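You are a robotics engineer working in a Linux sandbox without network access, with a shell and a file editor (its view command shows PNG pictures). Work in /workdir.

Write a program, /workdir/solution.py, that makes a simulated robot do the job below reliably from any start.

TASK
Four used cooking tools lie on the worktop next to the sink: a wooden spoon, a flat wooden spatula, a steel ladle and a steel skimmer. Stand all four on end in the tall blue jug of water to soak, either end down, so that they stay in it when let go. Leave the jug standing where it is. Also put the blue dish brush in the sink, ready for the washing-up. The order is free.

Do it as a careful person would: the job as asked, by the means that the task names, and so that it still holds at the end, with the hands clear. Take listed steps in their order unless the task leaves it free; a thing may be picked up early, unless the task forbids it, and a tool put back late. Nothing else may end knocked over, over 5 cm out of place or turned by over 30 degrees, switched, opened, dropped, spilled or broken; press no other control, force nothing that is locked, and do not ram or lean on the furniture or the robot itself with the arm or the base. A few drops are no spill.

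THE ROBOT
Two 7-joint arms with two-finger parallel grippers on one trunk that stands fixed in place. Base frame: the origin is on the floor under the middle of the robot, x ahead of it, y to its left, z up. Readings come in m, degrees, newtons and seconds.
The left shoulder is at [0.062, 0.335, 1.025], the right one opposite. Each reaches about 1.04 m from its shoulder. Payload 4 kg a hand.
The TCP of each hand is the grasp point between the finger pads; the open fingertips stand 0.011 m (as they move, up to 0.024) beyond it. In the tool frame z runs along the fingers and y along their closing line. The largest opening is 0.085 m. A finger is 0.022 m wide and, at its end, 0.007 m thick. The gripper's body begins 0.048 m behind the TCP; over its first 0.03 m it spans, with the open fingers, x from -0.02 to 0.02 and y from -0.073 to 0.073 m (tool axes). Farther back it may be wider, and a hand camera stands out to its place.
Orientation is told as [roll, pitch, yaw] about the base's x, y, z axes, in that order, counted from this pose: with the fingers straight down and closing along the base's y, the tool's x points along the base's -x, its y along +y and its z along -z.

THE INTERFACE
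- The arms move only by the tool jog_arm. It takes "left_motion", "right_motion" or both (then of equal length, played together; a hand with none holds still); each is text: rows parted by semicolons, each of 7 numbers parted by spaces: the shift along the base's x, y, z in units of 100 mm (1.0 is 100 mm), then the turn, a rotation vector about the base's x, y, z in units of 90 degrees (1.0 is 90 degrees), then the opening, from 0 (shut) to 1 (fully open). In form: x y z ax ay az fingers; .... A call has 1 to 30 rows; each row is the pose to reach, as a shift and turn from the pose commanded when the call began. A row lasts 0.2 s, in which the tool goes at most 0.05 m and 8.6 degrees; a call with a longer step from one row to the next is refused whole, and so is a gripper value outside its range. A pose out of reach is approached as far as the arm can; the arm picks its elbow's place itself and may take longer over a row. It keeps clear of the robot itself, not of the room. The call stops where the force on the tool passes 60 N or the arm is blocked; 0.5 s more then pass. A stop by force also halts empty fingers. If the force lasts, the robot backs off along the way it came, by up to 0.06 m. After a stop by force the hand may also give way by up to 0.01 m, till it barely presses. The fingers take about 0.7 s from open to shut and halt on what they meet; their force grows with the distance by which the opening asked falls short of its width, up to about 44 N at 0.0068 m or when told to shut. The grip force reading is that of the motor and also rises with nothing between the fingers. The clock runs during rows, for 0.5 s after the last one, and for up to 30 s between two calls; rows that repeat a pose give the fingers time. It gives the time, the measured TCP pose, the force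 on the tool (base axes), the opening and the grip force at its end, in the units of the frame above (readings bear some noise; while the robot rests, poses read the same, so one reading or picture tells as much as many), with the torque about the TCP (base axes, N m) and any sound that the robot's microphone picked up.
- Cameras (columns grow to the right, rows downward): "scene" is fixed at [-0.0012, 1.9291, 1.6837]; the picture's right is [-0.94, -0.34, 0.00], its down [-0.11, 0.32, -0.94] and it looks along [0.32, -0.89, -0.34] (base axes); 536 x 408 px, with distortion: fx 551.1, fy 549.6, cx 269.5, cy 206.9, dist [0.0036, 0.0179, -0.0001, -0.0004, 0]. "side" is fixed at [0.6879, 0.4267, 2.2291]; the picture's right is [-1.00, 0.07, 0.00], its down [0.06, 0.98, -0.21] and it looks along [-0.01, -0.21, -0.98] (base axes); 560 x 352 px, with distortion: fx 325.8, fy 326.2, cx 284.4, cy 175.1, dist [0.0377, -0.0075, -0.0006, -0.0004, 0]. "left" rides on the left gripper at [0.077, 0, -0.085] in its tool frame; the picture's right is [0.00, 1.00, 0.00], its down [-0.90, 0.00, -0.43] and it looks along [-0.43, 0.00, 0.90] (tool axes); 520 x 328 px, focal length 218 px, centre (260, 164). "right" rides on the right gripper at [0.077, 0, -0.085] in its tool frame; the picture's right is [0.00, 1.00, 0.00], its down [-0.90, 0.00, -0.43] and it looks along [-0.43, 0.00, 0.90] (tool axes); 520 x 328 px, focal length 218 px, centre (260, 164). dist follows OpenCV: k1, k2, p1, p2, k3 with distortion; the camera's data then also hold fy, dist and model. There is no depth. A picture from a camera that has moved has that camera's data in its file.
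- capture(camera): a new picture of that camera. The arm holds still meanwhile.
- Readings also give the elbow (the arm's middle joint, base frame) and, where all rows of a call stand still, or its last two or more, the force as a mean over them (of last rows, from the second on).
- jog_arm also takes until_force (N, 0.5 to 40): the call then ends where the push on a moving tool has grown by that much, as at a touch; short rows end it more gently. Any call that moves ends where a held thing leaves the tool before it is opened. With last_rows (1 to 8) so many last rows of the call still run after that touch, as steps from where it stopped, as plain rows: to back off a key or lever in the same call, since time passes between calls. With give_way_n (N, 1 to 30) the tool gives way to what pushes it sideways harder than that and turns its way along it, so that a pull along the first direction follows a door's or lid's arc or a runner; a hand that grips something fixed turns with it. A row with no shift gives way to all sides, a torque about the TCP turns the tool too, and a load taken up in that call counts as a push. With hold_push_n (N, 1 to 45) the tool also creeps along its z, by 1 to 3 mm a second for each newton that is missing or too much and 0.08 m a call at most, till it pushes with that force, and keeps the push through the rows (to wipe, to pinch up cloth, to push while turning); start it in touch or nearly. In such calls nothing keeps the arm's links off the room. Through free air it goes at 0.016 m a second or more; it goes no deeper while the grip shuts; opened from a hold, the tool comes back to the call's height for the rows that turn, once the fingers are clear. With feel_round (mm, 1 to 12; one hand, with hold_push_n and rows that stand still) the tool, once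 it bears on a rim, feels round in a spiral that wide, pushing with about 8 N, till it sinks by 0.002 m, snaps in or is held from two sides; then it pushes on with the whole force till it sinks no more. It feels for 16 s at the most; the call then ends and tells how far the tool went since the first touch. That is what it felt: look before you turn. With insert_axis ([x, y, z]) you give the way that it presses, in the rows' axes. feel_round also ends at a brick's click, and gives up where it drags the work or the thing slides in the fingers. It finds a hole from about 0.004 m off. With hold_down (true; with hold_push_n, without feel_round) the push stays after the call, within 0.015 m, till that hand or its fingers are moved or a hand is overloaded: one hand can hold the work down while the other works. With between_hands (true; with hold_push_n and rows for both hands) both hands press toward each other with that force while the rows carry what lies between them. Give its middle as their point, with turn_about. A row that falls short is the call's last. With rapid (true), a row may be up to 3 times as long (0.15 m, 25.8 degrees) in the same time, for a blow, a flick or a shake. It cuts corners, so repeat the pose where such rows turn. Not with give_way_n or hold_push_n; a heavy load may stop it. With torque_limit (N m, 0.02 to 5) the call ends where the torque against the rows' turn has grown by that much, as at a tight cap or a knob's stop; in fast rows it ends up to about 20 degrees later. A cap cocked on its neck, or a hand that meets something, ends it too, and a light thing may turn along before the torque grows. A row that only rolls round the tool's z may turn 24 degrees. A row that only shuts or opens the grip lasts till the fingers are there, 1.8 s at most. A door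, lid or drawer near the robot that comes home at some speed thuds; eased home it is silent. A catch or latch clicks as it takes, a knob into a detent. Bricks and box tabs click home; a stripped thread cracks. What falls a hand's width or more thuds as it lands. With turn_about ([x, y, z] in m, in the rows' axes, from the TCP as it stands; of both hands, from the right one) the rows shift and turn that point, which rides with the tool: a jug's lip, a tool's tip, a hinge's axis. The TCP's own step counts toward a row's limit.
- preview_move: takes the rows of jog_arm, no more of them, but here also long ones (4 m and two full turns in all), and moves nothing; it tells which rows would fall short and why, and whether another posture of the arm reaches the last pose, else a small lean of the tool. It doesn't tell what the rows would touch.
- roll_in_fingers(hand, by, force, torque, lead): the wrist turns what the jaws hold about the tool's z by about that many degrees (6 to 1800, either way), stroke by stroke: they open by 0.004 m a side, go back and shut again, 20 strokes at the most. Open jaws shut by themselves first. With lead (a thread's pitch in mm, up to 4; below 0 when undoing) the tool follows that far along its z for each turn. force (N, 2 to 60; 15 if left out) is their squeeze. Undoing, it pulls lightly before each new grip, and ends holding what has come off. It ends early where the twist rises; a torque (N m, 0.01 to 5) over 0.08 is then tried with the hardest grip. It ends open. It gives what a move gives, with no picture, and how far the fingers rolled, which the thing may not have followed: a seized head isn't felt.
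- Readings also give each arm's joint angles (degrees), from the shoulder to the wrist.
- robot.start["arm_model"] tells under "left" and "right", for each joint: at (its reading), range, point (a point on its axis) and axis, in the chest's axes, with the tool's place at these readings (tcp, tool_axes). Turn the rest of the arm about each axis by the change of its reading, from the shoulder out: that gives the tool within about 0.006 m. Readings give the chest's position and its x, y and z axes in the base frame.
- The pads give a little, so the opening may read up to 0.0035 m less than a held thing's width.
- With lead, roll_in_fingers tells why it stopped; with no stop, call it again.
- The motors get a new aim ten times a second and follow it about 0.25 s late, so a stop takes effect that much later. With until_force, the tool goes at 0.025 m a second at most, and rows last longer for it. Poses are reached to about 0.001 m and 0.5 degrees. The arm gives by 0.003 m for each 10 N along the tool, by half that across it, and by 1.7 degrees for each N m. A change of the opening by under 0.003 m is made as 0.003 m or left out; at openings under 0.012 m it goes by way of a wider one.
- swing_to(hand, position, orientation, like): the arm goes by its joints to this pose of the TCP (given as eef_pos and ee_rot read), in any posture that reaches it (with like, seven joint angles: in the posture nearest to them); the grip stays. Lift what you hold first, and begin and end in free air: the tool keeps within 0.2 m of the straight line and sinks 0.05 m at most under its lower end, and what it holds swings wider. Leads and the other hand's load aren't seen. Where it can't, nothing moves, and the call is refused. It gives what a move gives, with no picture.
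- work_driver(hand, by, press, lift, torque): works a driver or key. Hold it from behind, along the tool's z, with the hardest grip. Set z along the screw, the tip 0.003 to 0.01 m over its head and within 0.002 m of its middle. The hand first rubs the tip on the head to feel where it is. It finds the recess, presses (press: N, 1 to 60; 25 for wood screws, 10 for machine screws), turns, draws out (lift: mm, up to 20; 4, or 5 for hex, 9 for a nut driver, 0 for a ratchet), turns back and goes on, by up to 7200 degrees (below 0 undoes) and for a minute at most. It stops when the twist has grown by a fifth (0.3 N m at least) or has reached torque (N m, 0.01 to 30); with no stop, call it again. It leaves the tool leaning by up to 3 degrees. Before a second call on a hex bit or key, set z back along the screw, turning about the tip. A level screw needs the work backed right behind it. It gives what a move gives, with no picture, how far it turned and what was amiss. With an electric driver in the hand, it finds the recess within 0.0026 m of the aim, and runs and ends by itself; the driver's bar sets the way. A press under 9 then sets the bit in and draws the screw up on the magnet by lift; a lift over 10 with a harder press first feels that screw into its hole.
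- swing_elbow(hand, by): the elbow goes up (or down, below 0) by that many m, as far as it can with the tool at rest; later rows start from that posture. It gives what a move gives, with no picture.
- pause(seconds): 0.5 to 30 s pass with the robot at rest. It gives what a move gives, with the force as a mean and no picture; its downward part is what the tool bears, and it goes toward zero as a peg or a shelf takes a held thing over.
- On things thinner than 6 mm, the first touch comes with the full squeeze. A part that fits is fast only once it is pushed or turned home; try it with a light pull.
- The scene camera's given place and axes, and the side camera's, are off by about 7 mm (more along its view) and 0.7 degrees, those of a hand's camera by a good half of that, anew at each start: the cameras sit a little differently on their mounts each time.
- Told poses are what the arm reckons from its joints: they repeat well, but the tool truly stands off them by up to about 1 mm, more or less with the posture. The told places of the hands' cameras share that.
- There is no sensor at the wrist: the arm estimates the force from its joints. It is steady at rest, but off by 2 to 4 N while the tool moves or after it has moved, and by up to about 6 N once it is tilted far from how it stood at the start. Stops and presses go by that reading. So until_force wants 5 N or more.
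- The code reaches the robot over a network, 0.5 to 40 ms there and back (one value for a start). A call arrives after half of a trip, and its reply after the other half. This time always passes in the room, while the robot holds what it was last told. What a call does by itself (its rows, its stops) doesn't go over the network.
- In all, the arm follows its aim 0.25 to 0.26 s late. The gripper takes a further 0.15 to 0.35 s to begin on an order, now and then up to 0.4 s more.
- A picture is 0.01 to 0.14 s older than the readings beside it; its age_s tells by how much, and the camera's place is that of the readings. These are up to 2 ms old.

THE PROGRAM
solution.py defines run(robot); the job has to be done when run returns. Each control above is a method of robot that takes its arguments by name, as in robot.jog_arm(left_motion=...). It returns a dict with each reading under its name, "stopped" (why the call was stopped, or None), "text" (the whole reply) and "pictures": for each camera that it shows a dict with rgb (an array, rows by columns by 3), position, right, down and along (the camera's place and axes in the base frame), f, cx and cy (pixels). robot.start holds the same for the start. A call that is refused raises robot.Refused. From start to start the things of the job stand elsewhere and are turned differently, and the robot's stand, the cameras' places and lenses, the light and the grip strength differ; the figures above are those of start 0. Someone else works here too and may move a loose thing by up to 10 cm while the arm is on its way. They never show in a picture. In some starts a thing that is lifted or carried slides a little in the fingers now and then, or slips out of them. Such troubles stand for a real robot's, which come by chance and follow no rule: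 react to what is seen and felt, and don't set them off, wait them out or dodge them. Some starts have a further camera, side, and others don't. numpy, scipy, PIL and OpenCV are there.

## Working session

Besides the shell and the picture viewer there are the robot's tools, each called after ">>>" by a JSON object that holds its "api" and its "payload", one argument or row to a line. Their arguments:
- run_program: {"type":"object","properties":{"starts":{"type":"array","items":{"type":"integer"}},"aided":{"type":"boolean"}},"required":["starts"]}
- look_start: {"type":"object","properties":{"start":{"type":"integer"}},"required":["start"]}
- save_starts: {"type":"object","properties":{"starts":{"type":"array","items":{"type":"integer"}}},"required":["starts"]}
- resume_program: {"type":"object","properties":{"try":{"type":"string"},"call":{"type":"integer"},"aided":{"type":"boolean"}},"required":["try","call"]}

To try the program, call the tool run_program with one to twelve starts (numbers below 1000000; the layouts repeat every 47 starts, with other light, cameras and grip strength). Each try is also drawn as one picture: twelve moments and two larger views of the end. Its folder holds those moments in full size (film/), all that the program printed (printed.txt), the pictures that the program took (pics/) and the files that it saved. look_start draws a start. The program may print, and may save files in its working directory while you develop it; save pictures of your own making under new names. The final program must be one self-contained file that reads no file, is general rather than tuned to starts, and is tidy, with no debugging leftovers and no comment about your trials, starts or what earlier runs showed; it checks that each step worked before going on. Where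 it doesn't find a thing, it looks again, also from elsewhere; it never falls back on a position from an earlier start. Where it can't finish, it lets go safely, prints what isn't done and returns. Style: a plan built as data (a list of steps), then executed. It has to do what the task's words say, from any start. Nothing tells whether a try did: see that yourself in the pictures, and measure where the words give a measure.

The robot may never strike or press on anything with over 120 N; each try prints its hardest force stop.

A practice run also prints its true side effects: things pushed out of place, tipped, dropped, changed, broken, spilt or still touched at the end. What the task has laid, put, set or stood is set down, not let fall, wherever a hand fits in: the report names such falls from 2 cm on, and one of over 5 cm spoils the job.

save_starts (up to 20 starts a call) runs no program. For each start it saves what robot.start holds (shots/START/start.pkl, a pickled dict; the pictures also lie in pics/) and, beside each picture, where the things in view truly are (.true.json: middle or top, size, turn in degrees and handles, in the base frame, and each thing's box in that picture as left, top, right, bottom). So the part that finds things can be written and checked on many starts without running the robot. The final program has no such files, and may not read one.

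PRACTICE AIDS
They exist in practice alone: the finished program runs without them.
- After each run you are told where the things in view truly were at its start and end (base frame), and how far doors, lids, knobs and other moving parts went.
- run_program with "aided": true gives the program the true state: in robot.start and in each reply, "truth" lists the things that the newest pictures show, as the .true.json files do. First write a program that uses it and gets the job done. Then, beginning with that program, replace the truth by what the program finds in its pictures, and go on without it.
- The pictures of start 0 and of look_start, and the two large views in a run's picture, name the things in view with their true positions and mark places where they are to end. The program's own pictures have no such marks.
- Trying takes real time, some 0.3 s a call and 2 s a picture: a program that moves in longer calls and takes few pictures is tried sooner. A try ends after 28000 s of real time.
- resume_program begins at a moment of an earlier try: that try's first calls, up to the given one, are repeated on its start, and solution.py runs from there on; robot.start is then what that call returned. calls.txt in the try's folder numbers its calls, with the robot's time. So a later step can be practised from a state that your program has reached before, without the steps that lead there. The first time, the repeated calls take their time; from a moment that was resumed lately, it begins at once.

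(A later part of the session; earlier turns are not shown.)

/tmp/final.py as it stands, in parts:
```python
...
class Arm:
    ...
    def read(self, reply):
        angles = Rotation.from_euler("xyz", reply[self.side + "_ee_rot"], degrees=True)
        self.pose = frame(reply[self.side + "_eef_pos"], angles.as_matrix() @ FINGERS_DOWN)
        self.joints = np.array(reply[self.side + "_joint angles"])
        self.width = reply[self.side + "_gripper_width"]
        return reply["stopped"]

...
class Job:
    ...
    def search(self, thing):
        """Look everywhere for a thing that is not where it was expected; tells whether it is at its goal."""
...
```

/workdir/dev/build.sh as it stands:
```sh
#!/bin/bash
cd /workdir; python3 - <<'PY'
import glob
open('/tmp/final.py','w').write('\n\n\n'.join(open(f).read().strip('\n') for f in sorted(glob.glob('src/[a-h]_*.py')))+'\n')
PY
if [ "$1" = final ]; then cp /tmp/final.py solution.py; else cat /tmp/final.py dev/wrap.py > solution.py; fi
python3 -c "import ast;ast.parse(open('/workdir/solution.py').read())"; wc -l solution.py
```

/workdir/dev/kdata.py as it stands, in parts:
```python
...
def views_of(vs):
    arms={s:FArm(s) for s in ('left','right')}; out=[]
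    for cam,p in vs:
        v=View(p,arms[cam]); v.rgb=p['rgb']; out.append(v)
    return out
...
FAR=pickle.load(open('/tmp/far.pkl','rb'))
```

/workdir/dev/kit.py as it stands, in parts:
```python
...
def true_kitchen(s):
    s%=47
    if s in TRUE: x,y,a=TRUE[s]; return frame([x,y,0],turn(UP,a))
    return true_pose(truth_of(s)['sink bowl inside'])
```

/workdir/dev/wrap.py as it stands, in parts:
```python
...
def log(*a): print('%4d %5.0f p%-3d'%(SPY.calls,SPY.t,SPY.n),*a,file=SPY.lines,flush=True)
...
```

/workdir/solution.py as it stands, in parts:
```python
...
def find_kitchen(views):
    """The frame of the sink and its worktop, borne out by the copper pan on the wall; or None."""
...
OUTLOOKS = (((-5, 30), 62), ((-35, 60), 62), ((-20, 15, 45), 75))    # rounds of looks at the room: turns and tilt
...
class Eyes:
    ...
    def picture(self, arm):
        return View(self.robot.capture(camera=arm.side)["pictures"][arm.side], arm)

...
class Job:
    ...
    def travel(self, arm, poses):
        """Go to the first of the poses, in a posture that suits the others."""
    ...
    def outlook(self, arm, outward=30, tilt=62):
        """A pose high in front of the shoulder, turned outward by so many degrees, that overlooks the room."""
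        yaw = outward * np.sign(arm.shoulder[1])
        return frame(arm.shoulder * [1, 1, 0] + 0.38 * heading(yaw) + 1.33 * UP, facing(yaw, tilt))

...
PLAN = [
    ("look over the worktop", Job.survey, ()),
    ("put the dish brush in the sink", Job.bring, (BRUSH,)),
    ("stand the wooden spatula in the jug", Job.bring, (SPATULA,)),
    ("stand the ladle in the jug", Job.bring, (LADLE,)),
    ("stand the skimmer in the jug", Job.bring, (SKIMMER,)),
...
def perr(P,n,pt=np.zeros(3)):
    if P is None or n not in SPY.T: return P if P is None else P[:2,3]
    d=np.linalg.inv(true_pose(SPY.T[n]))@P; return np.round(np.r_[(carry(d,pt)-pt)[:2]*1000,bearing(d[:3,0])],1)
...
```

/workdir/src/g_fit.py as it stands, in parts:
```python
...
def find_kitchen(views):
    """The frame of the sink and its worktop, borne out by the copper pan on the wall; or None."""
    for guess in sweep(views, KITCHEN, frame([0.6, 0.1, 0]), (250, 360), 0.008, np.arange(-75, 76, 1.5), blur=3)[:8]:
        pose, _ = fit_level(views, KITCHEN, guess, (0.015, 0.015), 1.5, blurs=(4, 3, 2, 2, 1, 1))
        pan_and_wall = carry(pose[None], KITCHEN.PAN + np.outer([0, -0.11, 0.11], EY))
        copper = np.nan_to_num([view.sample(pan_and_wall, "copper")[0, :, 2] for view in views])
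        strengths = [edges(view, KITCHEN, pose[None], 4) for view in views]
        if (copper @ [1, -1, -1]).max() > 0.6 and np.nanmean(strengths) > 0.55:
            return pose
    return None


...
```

View /workdir/runs/043_start78/film.png

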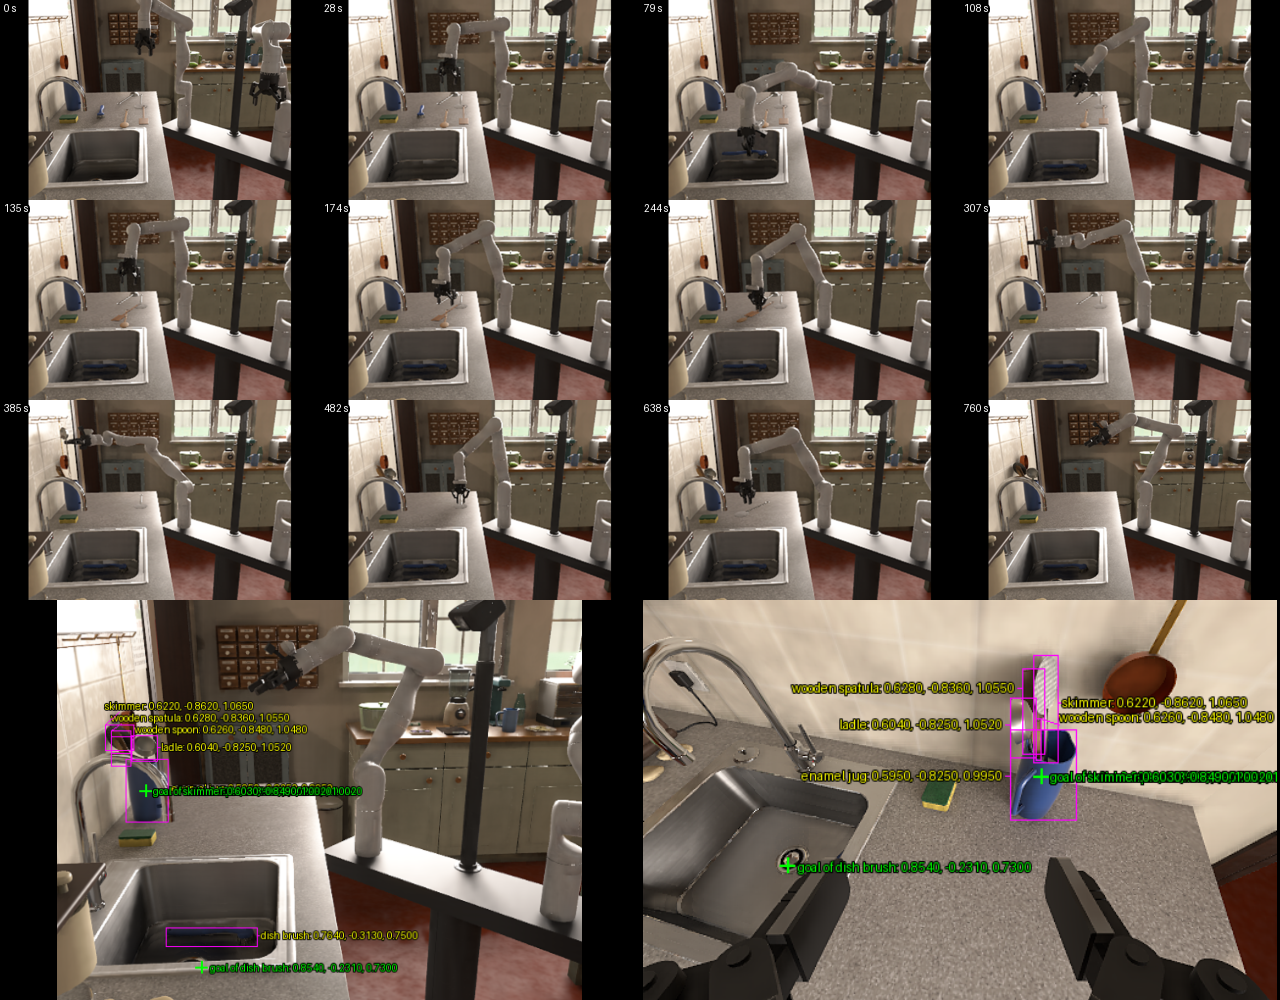

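```bash
cd /workdir && sed -n 96,156p runs/043_start78/log.txt | grep -v "lying\|jug\|move" | cut -c1-170; awk '($1>=185&&$1<=188)||($1>=207&&$1<=212)||($1>=231&&$1<=236)||($1>=255&&$1<=260)||($1>=288&&$1<=293)' runs/043_start78/raw.txt | cut -c1-330
```

```text
 184   433 p49    still True [-2. -2.  0.] yaw1 tilt90
 186   438 p49    felt [ 1. -1.  6.] [0.1, 3.8, 3.4]
 188   442 p49     stop jog_arm stopped in row 6 (right hand): the held thing left the tool; the commanded pose is now the
 188   442 p49  TROUBLE in advance the skimmer slipped out of the fingers
 189   443 p49  SEARCH skimmer
 206   477 p56    still True [-1. -2.  0.] yaw-0 tilt90
 208   482 p56    felt [-0. -0.  6.] [2.4, 0.2, 1.8]
 210   485 p56    taken w 0.012 44.2
 212   486 p56     stop jog_arm stopped in row 4 (right hand): the held thing left the tool; the commanded pose is now the
 212   486 p56  TROUBLE in advance the skimmer slipped out of the fingers
 213   488 p56  SEARCH skimmer
 230   522 p63    still True [-1. -2.  0.] yaw0 tilt90
 232   527 p63    felt [-0. -0.  6.] [0.0, 3.8, 1.5]
 234   531 p63    taken w 0.012 43.6
 236   534 p63     stop jog_arm stopped in row 13 (right hand): the held thing left the tool; the commanded pose is now th
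 236   534 p63  TROUBLE in advance the skimmer slipped out of the fingers
 237   535 p63  SEARCH skimmer
 254   569 p70    still True [-1. -0.  0.] yaw1 tilt90
 256   574 p70    felt [ 0. -0.  6.] [0.7, 1.1, 1.1]
 258   578 p70    taken w 0.012 43.6
 260   581 p70     stop jog_arm stopped in row 14 (right hand): the held thing left the tool; the commanded pose is now th
 260   581 p70  TROUBLE in advance the skimmer slipped out of the fingers
 261   583 p70  SEARCH skimmer
 278   618 p77    still False [-1. -0.  0.] yaw-0 tilt90
 278   618 p77  TROUBLE in advance the skimmer is not where it was
 289   643 p79    felt [-0.  0.  6.] [-0.7, 1.9, 2.0]
 291   647 p79    taken w 0.012 44.2
 294   652 p80    hold [-1. -0. -0.] yaw70 tilt180 -> [-0. -0. -0.] yaw70 tilt180
185 jog_a r n10 6.0 [0.2296, -0.5841, 0.9295] F [0.2, 3.9, 1.8] w 0.032 0.0 [-57   9  -1 121   0  50 101] | t: 435.5
186 jog_a r n11 6.0 [0.2305, -0.5851, 0.9233] F [0.1, 3.8, 3.4] w 0.032 0.1 [-57  10  -1 122   0  49 101] | t: 437.9
187 jog_a r n3  [0.23, -0.5851, 0.9243] F [-1.5, 3.1, 5.2] w 0.012 44.2 [-57   9  -1 122   0  49 101] | t: 439.6
188 jog_a r n6  [0.2297, -0.5847, 0.9686] F [0.1, 1.6, 1.2] w 0.0 34.6 [-57   5  -1 117   0  58 101] | t: 441.5
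207 jog_a r n10 6.0 [0.2303, -0.5851, 0.9292] F [0.3, 0.9, 0.8] w 0.032 0.0 [-59   9  -3 121   0  50 101] | t: 479.5
208 jog_a r n10 6.0 [0.2304, -0.5851, 0.9233] F [2.4, 0.2, 1.8] w 0.032 0.0 [-59  10  -3 122   1  49 100] | t: 481.7
209 jog_a r n3  [0.2303, -0.585, 0.9242] F [1.8, 0.9, 2.8] w 0.012 43.4 [-59  10  -3 121   1  49 100] | t: 483.4
210 jog_a r n6  [0.2294, -0.5844, 0.9683] F [-0.3, 2.1, 0.0] w 0.012 44.2 [-59   5  -2 116   0  58 100] | t: 485.2
212 jog_a r n24  [0.2555, -0.5936, 1.0169] F [-0.7, 1.6, 0.2] w 0.0 35.5 [-65   7   1 107 -15  70 110] | t: 486.4
231 jog_a r n10 6.0 [0.2512, -0.5852, 0.9296] F [-0.6, 2.7, 1.6] w 0.0316 0.2 [-56  11  -3 119   1  51  92] | t: 524.7
232 jog_a r n11 6.0 [0.2516, -0.5855, 0.9236] F [0.0, 3.8, 1.5] w 0.0316 0.1 [-56  11  -3 119   1  49  92] | t: 527.2
233 jog_a r n3  [0.2517, -0.5856, 0.9242] F [-0.6, 4.0, 2.9] w 0.012 43.7 [-56  11  -3 119   1  50  92] | t: 528.9
234 jog_a r n6  [0.2523, -0.5856, 0.9687] F [1.0, 2.0, 0.7] w 0.012 43.6 [-56   7  -3 114   0  59  92] | t: 530.6
236 jog_a r n24  [0.3233, -0.6104, 1.1123] F [-1.7, 3.5, -0.1] w 0.0 35.1 [-76   8   6 102 -45  84 112] | t: 533.5
255 jog_a r n10 6.0 [0.3739, -0.5761, 0.9286] F [0.0, 0.6, 0.4] w 0.0324 0.1 [-40  20  -2 105   1  55  58] | t: 572.0
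256 jog_a r n10 6.0 [0.3743, -0.5763, 0.9233] F [0.7, 1.1, 1.1] w 0.0324 0.1 [-40  20  -2 106   1  54  58] | t: 574.5
257 jog_a r n3  [0.3741, -0.5764, 0.9243] F [-0.1, 0.2, 3.9] w 0.012 43.8 [-40  20  -2 106   1  54  58] | t: 576.2
258 jog_a r n6  [0.3741, -0.5766, 0.9684] F [-0.6, 3.2, 0.9] w 0.012 43.6 [-40  17  -2 101   0  62  58] | t: 577.9
260 jog_a r n24  [0.3849, -0.6087, 1.1236] F [-0.9, 0.1, -0.6] w 0.0 31.7 [-69   5   6 108 -54  71 104] | t: 581.0
288 jog_a r n11 6.0 [0.4806, -0.6324, 0.9291] F [0.2, 3.3, 2.1] w 0.032 0.0 [-27  34  15  82 -10  65  54] | t: 640.8
289 jog_a r n10 6.0 [0.4812, -0.6324, 0.9234] F [-0.7, 1.9, 2.0] w 0.032 0.7 [-27  34  15  83  -9  64  54] | t: 643.4
290 jog_a r n3  [0.4814, -0.6321, 0.9242] F [0.1, 1.8, 3.5] w 0.012 44.0 [-27  34  15  83  -9  64  54] | t: 645.2
291 jog_a r n6  [0.4809, -0.6326, 0.9689] F [1.3, 3.3, -0.1] w 0.012 44.2 [-27  32  15  78  -8  71  53] | t: 646.9
293 jog_a r n24  [0.48, -0.6604, 1.1602] F [-0.5, -1.4, -1.5] w 0.012 43.7 [ -64   19    6  127 -114   77  148] | t: 652.2
```

```bash
cd /workdir && python3 - <<'EOF'
import glob,re,collections
# slips per lift, per thing, in all logged runs since 020
L=collections.Counter(); S=collections.Counter(); seqs=[]
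for f in sorted(glob.glob('runs/0[2-4]*_start*/log.txt')):
    cur=None; seq=''
    for l in open(f):
        m=re.search(r'  move (\w+)',l)
        if m: cur=m.group(1)
        if '  still' in l or 'taken w' in l: pass
        if 'taken w' in l: L[cur]+=1
        if 'slipped' in l: S[cur]+=1; seq+=cur[:2]+' '
    if seq: seqs.append((f.split('/')[1],seq))
print(L,S); print([s for s in seqs if len(s[1].split())>=2])
EOF
```

```text
Counter({'brush': 119, 'spatula': 46, 'spoon': 45, 'skimmer': 42, 'ladle': 32}) Counter({'skimmer': 11, 'brush': 10, 'spatula': 6, 'spoon': 3, 'ladle': 1})
[('023_start0', 'sk sp sp '), ('023_start63', 'sp sk '), ('023_start73', 'la sk '), ('027_start47', 'br sp sk '), ('031_start13', 'br br '), ('032_start47', 'br br br '), ('043_start78', 'sp sk sk sk sk ')]
```

```bash
cd /workdir && cat > dev/probe_far.py <<'EOF'

def far(job):
    views=[]
    for turns, tilt in OUTLOOKS:
        own=[]
        for arm, outward in itertools.product(job.arms, turns):
            job.travel(arm, [job.outlook(arm, outward, tilt)])
            own.append(job.eyes.picture(arm))
        views+=own
        print(perr(find_kitchen(own),'sink bowl inside'),perr(find_kitchen(views),'sink bowl inside'))
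PLAN[:]=[('far',far,())]+PLAN[-1:]
EOF
dev/build.sh && cat dev/probe_far.py >> solution.py
```

```text
1959 solution.py
```

>>> {"api": "run_program", "payload": {
  "starts": [0,31,39],
  "aided": true
}}

```text
start 0: the program ran to its end; ended at 55 s after 30 calls; force stops 0; side effects: none; picture: runs/044_start0/film.png
truly, at the start (base frame, m): wooden spoon middle [0.667, 0.228, 0.904], turned 0.0 degrees; enamel jug middle [1.03, -0.081, 0.995], turned 43.0 degrees; wooden spatula middle [0.557, 0.173, 0.904], turned 0.0 degrees; ladle middle [0.675, -0.149, 0.913], turned 158.0 degrees; skimmer middle [0.577, -0.108, 0.902], turned 0.0 degrees; dish brush middle [0.838, 0.209, 0.92], turned -104.0 degrees; sink bowl inside top [0.767, 0.64, 0.73], turned -90.0 degrees
truly, at the end (base frame, m): wooden spoon middle [0.667, 0.228, 0.904], turned 0.0 degrees; enamel jug middle [1.03, -0.081, 0.995], turned 43.0 degrees; wooden spatula middle [0.557, 0.173, 0.904], turned 0.0 degrees; ladle middle [0.675, -0.149, 0.913], turned 158.0 degrees; skimmer middle [0.577, -0.108, 0.902], turned 0.0 degrees; dish brush middle [0.838, 0.209, 0.92], turned -104.0 degrees; sink bowl inside top [0.767, 0.64, 0.73], turned -90.0 degrees
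[5.4 6.3 0.2] [5.4 6.3 0.2]
[-3.9  4.   0.3] [5.  5.2 0.4]
[3.4 4.6 0.5] [4.1 3.9 0.4]
calls 30 pics 14 t 55.5 troubles: {}

start 31: the program ran to its end; ended at 57 s after 31 calls; force stops 0; side effects: none; picture: runs/044_start31/film.png
truly, at the start (base frame, m): wooden spoon middle [0.491, -0.452, 0.904], turned -45.0 degrees; enamel jug middle [0.595, -0.825, 0.995], turned 108.0 degrees; wooden spatula middle [0.375, -0.413, 0.904], turned -45.0 degrees; ladle middle [0.231, -0.724, 0.913], turned 113.0 degrees; skimmer middle [0.19, -0.626, 0.902], turned -45.0 degrees; dish brush middle [0.528, -0.641, 0.92], turned 51.0 degrees; sink bowl inside top [0.853, -0.231, 0.73], turned -135.0 degrees
truly, at the end (base frame, m): wooden spoon middle [0.491, -0.452, 0.904], turned -45.0 degrees; enamel jug middle [0.595, -0.825, 0.995], turned 108.0 degrees; wooden spatula middle [0.375, -0.413, 0.904], turned -45.0 degrees; ladle middle [0.231, -0.724, 0.913], turned 113.0 degrees; skimmer middle [0.19, -0.626, 0.902], turned -45.0 degrees; dish brush middle [0.528, -0.641, 0.92], turned 51.0 degrees; sink bowl inside top [0.853, -0.231, 0.73], turned -135.0 degrees
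[-14.   -9.2   0.3] [-14.   -9.2   0.3]
[-18.3  -7.4   0.9] [-14.4  -9.3   0.5]
[-13.4   0.3   1. ] [-14.   -1.6   0.7]
calls 31 pics 14 t 56.9 troubles: {}

start 39: the program ran to its end; ended at 57 s after 31 calls; force stops 0; side effects: none; picture: runs/044_start39/film.png
truly, at the start (base frame, m): wooden spoon middle [0.311, 0.633, 0.904], turned 45.0 degrees; enamel jug middle [0.75, 0.72, 0.995], turned -26.0 degrees; wooden spatula middle [0.272, 0.516, 0.904], turned 45.0 degrees; ladle middle [0.583, 0.372, 0.913], turned -157.0 degrees; skimmer middle [0.485, 0.331, 0.902], turned 45.0 degrees; dish brush middle [0.378, 0.764, 0.92], turned 165.0 degrees; sink bowl inside top [0.09, 0.995, 0.73], turned -45.0 degrees
truly, at the end (base frame, m): wooden spoon middle [0.311, 0.633, 0.904], turned 45.0 degrees; enamel jug middle [0.75, 0.72, 0.995], turned -26.0 degrees; wooden spatula middle [0.272, 0.516, 0.904], turned 45.0 degrees; ladle middle [0.583, 0.372, 0.913], turned -157.0 degrees; skimmer middle [0.485, 0.331, 0.902], turned 45.0 degrees; dish brush middle [0.378, 0.764, 0.92], turned 165.0 degrees; sink bowl inside top [0.09, 0.995, 0.73], turned -45.0 degrees
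[-2.1 -0.6 -0.1] [-2.1 -0.6 -0.1]
[-2.   4.1 -0.3] [-2.5  4.3 -0.1]
[-2.1  1.6 -0.2] [-2.1  1.3 -0.2]
calls 31 pics 14 t 57.1 troubles: {}
```

```bash
cd /workdir && sed -i 's/np.arange(-75, 76, 1.5)/np.arange(-96, 97, 1.5)/' src/g_fit.py && cat > /tmp/k10.py <<'EOF'
import sys
exec(open('/workdir/dev/kdata.py').read())
for s in sorted(FAR)[int(sys.argv[1])::2]:
    V=views_of(FAR[s]); K=true_kitchen(s)
    for n in sorted({4,len(V)}):
        p=find_kitchen(V[:n]); print(s,n,'None' if p is None else 'OK' if (np.abs(perr(p,K,np.array([0,-0.6,0])))<[25,25,2]).all() else 'BAD')
EOF
export OMP_NUM_THREADS=1; (python3 /tmp/k10.py 0 >/tmp/o0 & python3 /tmp/k10.py 1 > /tmp/o1; wait); cat /tmp/o0 /tmp/o1 | awk '{c[$3]++} END{for(k in c)print k,c[k]}'; cat src/e_plan.py
```

```text
OK 99

# ---------------------------------------------------------------- planning

LIFT = 0.045    # how high a thing is lifted straight off the worktop


@dataclass
class Grasp:
    arm: Arm
    thing: object
    pose: np.ndarray      # the TCP as the fingers shut
    hold: np.ndarray      # the thing in the hand's frame
    opening: float
    floor_gap: float      # the lowest fingertip corner over the worktop
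    way: tuple            # station, flip, pitch, roll, skew
    cost: float
    onward: tuple = ()    # TCP poses that are to follow the lift


def make_grasp(arm, thing, place, way):
    """The grasp at a station along the handle, with the hand pitched along it, rolled about it and skewed across it."""
    station, flip, pitch, roll, skew = way
    line = unit(place[:3, 0] * [1, 1, 0])
    x = turn(UP, skew) @ line * flip
    axes = np.c_[x, np.cross(x, UP), -UP] @ turn(EX, roll) @ turn(EY, pitch)
    contact = carry(place, thing.spine(station))
    width = thing.handle_width
    slack = 0.012 if heeling(place) else 0.026 if thing is BRUSH else 0.02
    opening = min(0.085, (width + 0.022 * abs(np.sin(np.radians(skew)))) / np.cos(np.radians(skew)) + slack)
    shut = fingertip_reach(width)
    droop = max(0.011 * abs(axes[2, 0]) + (w / 2 + 0.007) * abs(axes[2, 1]) + (shut - fingertip_reach(w)) * axes[2, 2]
                for w in np.linspace(width, opening, 4))
    room = contact[2] - WORKTOP - droop
    bite = min(0.022 if thing is BRUSH else 0.008, (room - 0.0008) / -axes[2, 2])
    pose = frame(contact + axes[:, 2] * (bite - shut), axes)
    aligned = frame(contact) @ frame([0, 0, 0], turn(UP, skew)) @ frame(-contact) @ place
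    if thing is BRUSH:
        cost = ((station - BRUSH.BALANCE) / 0.05) ** 2 + (pitch / 35) ** 2 + (roll / 20) ** 2 + (skew / 15) ** 2
        cost += 4 * (1 - bite / 0.022) ** 2 + 200 * (bite < 0.002)
    else:
        play = np.clip((contact[2] - WORKTOP - 0.001) / 0.003, 0.3, 2.5)
        cost = abs(station - thing.neck + 0.017) / 0.05
        cost += (pitch / 8 / max(play, 0.7)) ** 2 + (roll / 4 / play) ** 2 + (skew / 12) ** 2
    cost += 0.2 * (flip < 0)
    return Grasp(arm, thing, pose, np.linalg.inv(pose) @ aligned, opening, room + bite * axes[2, 2], way, cost)


def back_off(pose, distance):
    return shifted(pose, -distance * pose[:3, 2])


def lifted(arm, pose, height):
    """A pose higher up: first along the pads, and drawn toward the shoulder as far as the arm's length demands.

    A hand on its side keeps lower than its pads point, so as not to scoop up what lies on them."""
    inward, closing = unit((arm.shoulder - pose[:3, 3]) * [1, 1, 0]), pose[:3, 1]
    slant = -closing[2] * closing * [1, 1, 0] / (1 - closing[2] ** 2 if abs(closing[2]) < 0.75 else 0.18)
    for pull in np.arange(0.0, 0.2, 0.005):
        result = shifted(pose, height * UP + min(height, 0.025) * slant + pull * inward)
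        if arm.extension(result) < min(arm.STRETCH - 0.003, max(arm.extension(pose), 0.715)):
            break
    return result


def upright(hold, yaw):
    """The axes of a held tool that stands on its loop while the fingers point along this bearing."""
    back = heading(yaw) * np.sign(hold[2, 2])
    return np.c_[UP, np.cross(back, UP), back]


class Planner:
    """Chooses grasps, places and ways that the arms reach and that keep clear of the room."""

    def __init__(self, world, arms):
        self.world, self.arms = world, arms
        self.random = np.random.default_rng(0)

    def postures(self, arm, poses):
        """Joint angles for each of the poses that lead on smoothly from where the arm stands, or None."""
        stages, cost, last = [], np.zeros(1), arm.joints[None]
        for pose in poses:
            options, strain = arm.postures(pose)
            if not len(options):
                return None
            steps = np.abs(last[:, None] - options)
            total = cost[:, None] + ((steps / (70 if stages else 130)) ** 2).sum(-1)
            if stages:
                total += 1e3 * (steps.max(-1) > 80)
            stages.append((options, total.argmin(0)))
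            cost, last = total.min(0) + strain / np.sqrt(len(poses)), options
        for pick in [i for i in np.argsort(cost) if cost[i] < 1e3][:6]:
            chain = []
            for options, before in stages[::-1]:
                chain.insert(0, options[pick])
                pick = before[pick]
            if self.world.gap(link_balls(arm, *arm.forward(np.array(chain)))).min() > 0.03:
                return np.array(chain)
        return None

    def reaches(self, arm, poses):
        return self.postures(arm, poses) is not None

    def hand_gap(self, poses, opening, but=None):
        """The least gap of the hand; its fingertips may come down to the furniture."""
        poses = np.array(poses)
        return min(self.world.gap(ride(poses, hand_balls(opening)), but).min(),
                   self.world.loose_gap(ride(poses, finger_balls(opening)), but).min() + 0.004)

    def grasp_is_free(self, grasp):
        arm, pose = grasp.arm, grasp.pose
        if arm.extension(pose) > arm.STRETCH - 0.005:
            return False
        poses = [lifted(arm, pose, 0.05), lifted(arm, pose, 0.025), pose]
        if self.hand_gap(poses, grasp.opening, grasp.thing) < 0.006:
            return False
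        own = carry_balls(pose @ grasp.hold, grasp.thing.balls)
        if gap_to_balls(ride(pose[None], hand_balls(grasp.opening)), own)[0] < 0.003:
            return False
        if grasp.way[4] and not self.may_swivel(grasp):
            return False
        return self.reaches(arm, poses)

    def may_swivel(self, grasp):
        """Whether the thing has room to turn into line as the fingers shut on it askew."""
        sweep = between(self.world.lying[grasp.thing], grasp.pose @ grasp.hold, 1.0, 8.0)
        balls = ride(np.array([shifted(pose, 0.02 * UP) for pose in sweep]), grasp.thing.balls)
        return self.world.gap(balls, grasp.thing).min() > 0.003

    def nearest_arm(self, point):
        return min(self.arms, key=lambda arm: np.linalg.norm(arm.shoulder - point))

    def finishers(self, thing):
        """The arms that may take a thing to its goal."""
        return self.arms if thing is BRUSH else [self.nearest_arm(self.world.jug[:3, 3])]

    def grasps(self, arms, thing, place, ways, limit):
        """The free grasps among the ways, the soundest first."""
        options = [make_grasp(arm, thing, place, way) for way in ways for arm in arms]
        options = [g for g in options if g.cost < limit and g.arm.extension(g.pose) < g.arm.STRETCH]
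        for grasp in options:
            grasp.cost += 30 * max(0.0, grasp.arm.extension(grasp.pose) - 0.7)
        return (g for g in sorted(options, key=lambda g: g.cost) if self.grasp_is_free(g))

    # -- ways through the air

    def robot_gap(self, arm, balls):
        """Gaps from the trunk and from the other arm."""
        other = next(a for a in self.arms if a is not arm)
        limbs = np.vstack([link_balls(other, *other.forward(other.joints[None]))[0],
                           carry_balls(other.pose, hand_balls(other.width)),
                           beads(other.shoulder, other.shoulder - 0.28 * UP, 0.06)])
        return np.minimum(gap_to_boxes(balls[..., :3], balls[..., 3], TRUNK), gap_to_balls(balls, limbs))

    def body_gap(self, arm, joints, load):
        """Gaps of the arm, its hand and its load from everything, for rows of joint angles."""
        elbows, poses = arm.forward(joints)
        riders = ride(poses, np.vstack([hand_balls(arm.width), finger_balls(arm.width)[::3], load]))
        balls = np.concatenate([riders, link_balls(arm, elbows, poses)], 1)
        column = beads(arm.shoulder + 0.05 * UP, arm.shoulder - 0.28 * UP, 0.06)
        return np.minimum.reduce([self.world.gap(balls), self.robot_gap(arm, balls), gap_to_balls(riders, column)])

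    def is_clear(self, arm, corners, load):
        """Whether straight joint moves between these postures keep clear of everything, and carry a load steadily."""
        path = np.vstack([np.linspace(a, b, int(np.abs(b - a).max() / 4) + 2) for a, b in zip(corners, corners[1:])])
        ends = path[[0, -1]]
        if len(load):
            poses = arm.forward(path)[1]
            up = poses[:, 2, :3]
            sway = np.linalg.norm(up[:, None] - up[[0, -1]], axis=-1).sum(1) - np.linalg.norm(up[-1] - up[0])
            if sway.max() > 0.45 or not self.over_furniture(poses[:, :3, 3]):
                return False
        from_ends = np.abs(path[:, None] - ends).max(-1)
        near_ends = (self.body_gap(arm, ends, load) - 0.004 + 0.0005 * from_ends).min(1)
        wanted = np.minimum(0.02 if len(load) else 0.035, near_ends)
        return all((self.body_gap(arm, path[k::4], load) > wanted[k::4]).all() for k in range(min(4, len(path))))

    def route(self, arm, goal, load):
        """Postures between which straight joint moves lead clear of everything to the goal, or None."""
        start = arm.joints
        if self.is_clear(arm, [start, goal], load):
            return [goal]
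        spreads = np.repeat([0.1, 0.2, 0.4, 0.6, 1.0], 50)
        for spread, detour in itertools.product(spreads, (self.shifted_vias, self.bent_vias)):
            vias = detour(arm, goal, np.sort(self.random.uniform(0, 1, self.random.integers(1, 4))), spread)
            if self.is_clear(arm, [start, *vias, goal], load):
                return [*vias, goal]
        return None

    def bent_vias(self, arm, goal, shares, spread):
        """Postures at these shares of the way to the goal, with the joints bent aside at random."""
        bend = 40 * spread * (self.random.normal(size=7) * [0.6, 0.6, 0.4, 0.8, 0.5, 1, 0.5] - np.eye(7)[1])
        vias = arm.joints + np.outer(shares, goal - arm.joints) + bend
        return np.clip(vias, arm.limits[:, 0] + 12, arm.limits[:, 1] - 5)

    def shifted_vias(self, arm, goal, shares, spread):
        """Postures at these shares of the way to the goal, with the hand kept steady and drawn up and in at random."""
        vias = arm.joints + np.outer(shares, goal - arm.joints)
        ups = arm.forward(np.array([arm.joints, goal]))[1][:, 2, :3]
        pull, rise, aside = 0.12 * spread * (self.random.normal(size=3) + [1.5, 0.7, 0])
        for via, pose, share in zip(vias, arm.forward(vias)[1], shares):
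            inward = unit((arm.shoulder - pose[:3, 3]) * [1, 1, 0])
            steadying = Rotation.from_rotvec(np.cross(ups[0] + share * (ups[1] - ups[0]), pose[2, :3])).as_matrix()
            place = pose[:3, 3] + pull * inward + rise * UP + aside * np.cross(UP, inward)
            options, _ = arm.postures(frame(place, pose[:3, :3] @ steadying))
            via[:] = min(options, key=lambda option: np.linalg.norm(option - via), default=via)
        return vias

    def is_roomy(self, arm, poses, load):
        """Whether straight moves through these TCP poses keep the shut hand and its load clear of everything."""
        path = np.array([poses[0]] + [p for a, b in zip(poses, poses[1:]) for p in between(a, b, 0.02, 6.0)])
        balls = ride(path, np.vstack([hand_balls(0.012), load]))
        gaps = self.world.gap(balls)
        return gaps.min() > min(0.02, gaps[0] - 0.003) and arm.extension(path).min() > 0.3

    def over_furniture(self, points):
        """Whether a load on this path stays over the worktop or the sink, as far as its ends do."""
        x, y = self.world.local(points).T[:2]
        inside = np.minimum(x - FRONT_EDGE, y - END_EDGE)
        return inside.min() > min(0.05, inside[0] - 0.02, inside[-1] - 0.02)

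    def vantage(self, arm, target, distance, axes):
        """A pose near these axes from which the empty hand's camera sees the target, or None."""
        sideways = unit(np.cross(target - arm.shoulder, UP))
        sight = unit(CAMERA_AXES @ [0.0, -0.15, 1.0])
        for tilt, farther in itertools.product((0, 10, -10, 20, 30, 40, 50), (0.0, 0.05, 0.1)):
            leaning = turn(sideways, tilt) @ axes
            pose = frame(target - leaning @ (CAMERA_PLACE + (distance + farther) * sight), leaning)
            joints = self.postures(arm, [pose])
            if joints is not None and self.body_gap(arm, joints, NOTHING)[0] > 0.03:
                return pose
        return None

    # -- into the jug

    def raising(self, arm, tool, start, hold):
        """TCP poses that swing a lifted tool upright over the worktop, with the jug in the camera's view; or None."""
        world, load, jug = self.world, carry_balls(hold, tool.balls), self.world.jug[:3, 3]
        options = []
        xs, ys = np.arange(-0.18, 0.13, 0.04), np.arange(-0.88, -0.35, 0.04)
        for x, y, askew in itertools.product(xs, ys, range(-40, 41, 10)):
            spot = world.spot(x, y, WORKTOP + 0.04)
            yaw = bearing(spot - arm.shoulder) + askew
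            pose = frame(spot, upright(hold, yaw)) @ np.linalg.inv(hold)
            aside = abs(wrap(bearing(jug - carry(pose, CAMERA_PLACE)) - yaw))
            distance = np.linalg.norm((jug - spot)[:2])
            if distance > 0.17 and 0.33 < arm.extension(pose) < 0.7:
                swing = wrap(yaw - bearing((start @ hold)[:3, 0]))
                cost = 4 * np.linalg.norm((spot - start[:3, 3])[:2]) + (askew / 60) ** 2 + (swing / 150) ** 2
                cost += 2 * abs(distance - 0.27) + min(((aside - 36) / 7) ** 2, 3) + 8 * max(0.0, -0.1 - x, -0.8 - y)
                options.append((cost, swing, pose))
        for _, swing, stand in sorted(options, key=lambda option: option[0])[:60:2]:
            tilting = difference(start, frame(stand[:3, 3], turn(UP, -swing) @ stand[:3, :3]))[1]
            for clearance in (0.04, 0.07):
                poses = [start]
                for share in np.linspace(0, 1, 7)[1:]:
                    axes = turn(UP, share * swing) @ Rotation.from_rotvec(share * tilting).as_matrix() @ start[:3, :3]
                    pose = frame(start[:3, 3] + share * (stand - start)[:3, 3], axes)
                    poses.append(shifted(pose, (WORKTOP + clearance - carry(pose, load[:, :3])[:, 2].min()) * UP))
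                if self.is_roomy(arm, poses, load) and self.reaches(arm, poses[::2]):
                    return poses[1:]
        return None

    def insertion(self, arm, tool, hold, blocked=(), quick=False):
        """TCP poses that bring a tool to the jug, lower it in loop first and lean it on the rim; or None."""
        floor = self.world.jug[:3, 3] + JUG_FLOOR * UP
        away = bearing(floor - arm.shoulder)
        taken = [bearing(pose[:3, 0]) for pose in self.world.soaking.values()] + 2 * list(blocked)
        from_hand = np.linalg.inv(hold)
        options = []
        sides, approaches = range(-120, 121, 20), range(-45, 46, 15)
        for side, approach, lean, tip_in in itertools.product(sides, approaches, (21, 17, 12, 7), (0, 7, 14)):
            if abs(side - approach) > 95:
                continue
            toward, forward = heading(away + side), np.cross(heading(away), UP)
            tilts = [turn(forward, tip_in), turn(forward, tip_in), turn(forward, tip_in / 3),
                     turn(np.cross(UP, toward), 3), turn(np.cross(UP, toward), lean)]
            entry = floor - 0.008 * toward + (JUG_RIM + 0.015) * UP
            tips = [entry - 0.12 * heading(away) + 0.01 * UP, entry, floor - 0.02 * toward + 0.09 * UP,
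                    floor - 0.028 * toward, floor - 0.028 * toward]
            axes = upright(hold, away + approach)
            poses = np.array([frame(tip, tilt @ axes) @ from_hand for tip, tilt in zip(tips, tilts)])
            stretch = arm.extension(poses).max()
            if stretch < arm.STRETCH - 0.004:
                crowding = sum(max(0.0, 1 - abs(wrap(away + side - other)) / 45) for other in taken)
                head = np.append(floor + 0.07 * toward + 0.265 * UP, tool.head_width / 2)
                crowding += 2 * np.clip(1 - self.world.furniture_gap(head[None]) / 0.03, 0, 2)
                cost = ((abs(side) - 20) / 60) ** 2 + (approach / 60) ** 2 + ((side - approach) / 90) ** 2
                cost += 3 * crowding + ((21 - lean) / 8) ** 2 + tip_in / 20 + 20 * max(0.0, stretch - 0.71)
                options.append((cost, poses))
        best, least = None, np.inf
        for cost, poses in sorted(options, key=lambda option: option[0]):
            if cost >= least or (quick and best is not None):
                break
            cost += self.insertion_risk(tool, hold, poses)
            if cost < least and self.reaches(arm, poses):
                best, least = poses, cost
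        return best

    def way_up(self, arm, goal, load):
        """TCP poses for straight moves that take an upright tool up and round to the goal, or None."""
        shift, spin = difference(arm.pose, goal)
        inward = unit((arm.shoulder - goal[:3, 3]) * [1, 1, 0])
        for share, pull in itertools.product((0.5, 0.2), (0.0, 0.04, 0.08)):
            via = frame(arm.pose[:3, 3] + shift * [share, share, 0.6] + pull * inward,
                        Rotation.from_rotvec(share * spin).as_matrix() @ arm.pose[:3, :3])
            if self.is_roomy(arm, [arm.pose, via, goal], load):
                return [via, goal]
        return None

    def insertion_risk(self, thing, hold, poses):
        """A cost for passing near the jug, the wall and the tools that already stand in it."""
        world = self.world
        path = np.array([poses[0]] + [p for a, b in zip(poses, poses[1:]) for p in between(a, b, 0.025, 7.0)])
        hand = ride(np.array([*path, back_off(poses[-1], 0.04)]), np.vstack([hand_balls(0.03), finger_balls(0.02)]))
        tool = ride(path @ hold, thing.balls)
        firm = min(world.jug_gap(hand).min() - 0.003, world.jug_gap(tool).min() + 0.003,
                   world.furniture_gap(hand).min() - 0.01, world.furniture_gap(tool[:, 8:]).min() - 0.006)
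        if firm < 0:
            return np.inf
        nearness = [max(0.0, 1 - firm / 0.008), max(0.0, 1 - world.soaking_gap(hand).min() / 0.015),
                    max(0.0, 1 - world.soaking_gap(tool[:-2]).min() / 0.008),
                    max(0.0, -world.soaking_gap(tool[-2:]).min() / 0.008)]
        return np.dot([1.0, 2.0, 1.0, 0.5], np.square(nearness))

    # -- into the sink, or onto the worktop

    def sink_placement(self, arm, hold):
        """TCP poses over the sink and on its floor that lay the brush down; None if there are none."""
        options = []
        xs, ys = np.linspace(-0.1, 0.1, 7), np.linspace(-0.13, 0.13, 7)
        for x, y, yaw, tilt in itertools.product(xs, ys, range(0, 360, 15), (0, 7, -7, 14, -14)):
            ends = np.abs([x, y]) + np.abs(heading(float(yaw))[:2]) * BRUSH.length / 2
            spare = (np.array(SINK_HALF) - 0.045 - ends).min()
            if spare > 0:
                rise = abs(np.sin(np.radians(tilt))) * BRUSH.length / 2
                middle = self.world.kitchen @ frame([x, y, SINK_FLOOR + rise], turn(UP, yaw) @ turn(EY, tilt))
                pose = middle @ frame([-BRUSH.length / 2, 0, 0]) @ np.linalg.inv(hold)
                if arm.extension(pose) < arm.STRETCH - 0.005:
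                    askew = wrap(bearing(pose[:3, 0] + pose[:3, 2] * [1, 1, 0]) - bearing(pose[:3, 3] - arm.shoulder))
                    cost = abs(tilt) / 5 + (askew / 120) ** 2 + 2 * y - 10 * min(spare, 0.03)
                    options.append((cost + 30 * max(0.0, arm.extension(pose) - 0.7), pose))
        for _, pose in sorted(options, key=lambda option: option[0]):
            if self.hand_gap([pose], 0.05) < 0.012:
                continue
            poses = [lifted(arm, pose, height) for height in (0.22, 0.15, 0.08, 0.03)] + [pose]
            brush_gap = self.world.gap(ride(np.array(poses[:-1]) @ hold, BRUSH.balls)).min()
            if min(self.hand_gap(poses[:-1], 0.05), brush_gap) > 0.02 and self.reaches(arm, poses):
                return np.array(poses)
        return None

    def way_on(self, grasp):
        """The first poses after the lift, if the thing can be taken to its goal from this grasp; else None."""
        arm, thing, hold = grasp.arm, grasp.thing, grasp.hold
        if thing is BRUSH:
            return None if self.sink_placement(arm, hold) is None else ()
        if self.insertion(arm, thing, hold, quick=True) is None:
            return None
        with self.world.lacking(thing):
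            return self.raising(arm, thing, lifted(arm, grasp.pose, LIFT), hold)

    def final_move(self, thing, place, limit):
        """The soundest grasp from which the thing can go straight to its goal, or None."""
        if thing is BRUSH:
            stations = BRUSH.BALANCE + np.array([0, -0.015, 0.01])
            ways = itertools.product(stations, (1, -1), range(0, 51, 10), range(-24, 25, 8), (0, 15, -15))
        else:
            ways = itertools.product([thing.neck - 0.017], [1], range(-15, 16, 5), range(-12, 13, 4), [0])
        failures = dict.fromkeys(self.arms, 0)
        for grasp in self.grasps(self.finishers(thing), thing, place, ways, limit):
            if failures[grasp.arm] < 5:
                grasp.onward = self.way_on(grasp)
                if grasp.onward is not None:
                    return grasp
                failures[grasp.arm] += 1
        return None

    def relay_grasps(self, thing):
        """A few free grasps for each arm at each station along the handle, the soundest first."""
        if thing is BRUSH:
            stations, rolls = (0.05, 0.08, 0.11, 0.14, BRUSH.BALANCE), range(-48, 49, 8)
        else:
            stations, rolls = (0.055, 0.1, 0.15, 0.19, thing.neck - 0.017), range(-24, 25, 8)
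        found = []
        for arm, station in itertools.product(self.arms, stations):
            ways = itertools.product([station], (1, -1), range(0, 56, 5), rolls, range(-60, 61, 15))
            found += itertools.islice(self.grasps([arm], thing, self.world.lying[thing], ways, 120), 3)
        return sorted(found, key=lambda grasp: grasp.cost)

    def relay_place(self, grasp, rolled):
        """A pose in which this grasp can lay the thing down, rolled like this, handily for the final move; or None."""
        world, thing, arm = self.world, grasp.thing, grasp.arm
        held = levelled(thing, grasp.pose @ grasp.hold)
        middle = carry(held, thing.spine(thing.length / 2)) * [1, 1, 0]
        options = []
        xs, ys = np.arange(-0.22, 0.2, 0.04), np.arange(-0.9, -0.3, 0.04)
        for x, y, yaw in itertools.product(xs, ys, range(-120, 121, 20)):
            spot = world.spot(x, y, 0)
            place = frame(spot, turn(UP, yaw)) @ frame(-middle) @ held
            pose = place @ rolled @ np.linalg.inv(grasp.hold)
            neck = carry(place, thing.spine(BRUSH.BALANCE if thing is BRUSH else thing.neck))
            distance = min(np.linalg.norm((neck - a.shoulder)[:2]) for a in self.finishers(thing))
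            in_reach = arm.extension(pose) < arm.STRETCH - 0.01
            if in_reach and world.over_worktop(carry(place, thing.balls[:, :3]), 0.035).all():
                cost = np.linalg.norm(spot - middle) + abs(yaw) / 300 + 4 * max(0.0, distance - 0.64)
                options.append((cost, pose, place))
        tried = 0
        for _, pose, place in sorted(options, key=lambda option: option[0]):
            balls = carry_balls(place, thing.balls)[None]
            poses = [lifted(arm, pose, height) for height in (0.05, 0.025)] + [pose]
            grasp.onward = [*between(lifted(arm, grasp.pose, LIFT), poses[0], 0.25, 45.0), pose]
            if (world.lying_gap(balls, thing)[0] > 0.025 and world.jug_gap(balls)[0] > 0.05
                    and self.hand_gap(poses, grasp.opening, thing) > 0.006
                    and self.reaches(arm, [grasp.pose, *grasp.onward])):
                if self.final_move(thing, place, 1.5) is not None:
                    return place @ rolled
                tried += 1
                if tried > 12:
                    break
        return None

    def relay(self, thing, rolled):
        """A grasp and a place for laying the thing down again, or None."""
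        moves = ((grasp, self.relay_place(grasp, rolled)) for grasp in self.relay_grasps(thing))
        return next((move for move in moves if move[1] is not None), None)

    def next_move(self, thing, righting):
        """A grasp, and the place at which to lay the thing down again if it cannot yet go to its goal.

        With righting, a capsized brush is first turned part of the way back, to roll on toward its bristles."""
        place = self.world.lying[thing]
        heel, move = heeling(place), None
        if righting and heel:
            on_edge = shifted(BRUSH.heel(np.sign(heel) * RIGHTING[abs(heel)]), 0.005 * UP)
            move = self.relay(thing, on_edge) or self.relay(thing, BRUSH.heel(heel))
        if move is None:
            grasp = self.final_move(thing, place, 9.0 if heel else 5.0 if thing is BRUSH else 1.5)
            move = self.relay(thing, BRUSH.heel(heel)) if grasp is None else (grasp, None)
        if move is None:
            raise NoWay("there is no way to take the %s" % thing.name)
        return move
```

```bash
cd /workdir && dev/build.sh && cp -r src /tmp/src_run045 && awk 'length>120' /tmp/final.py | wc -l
```

```text
1959 solution.py
0
```

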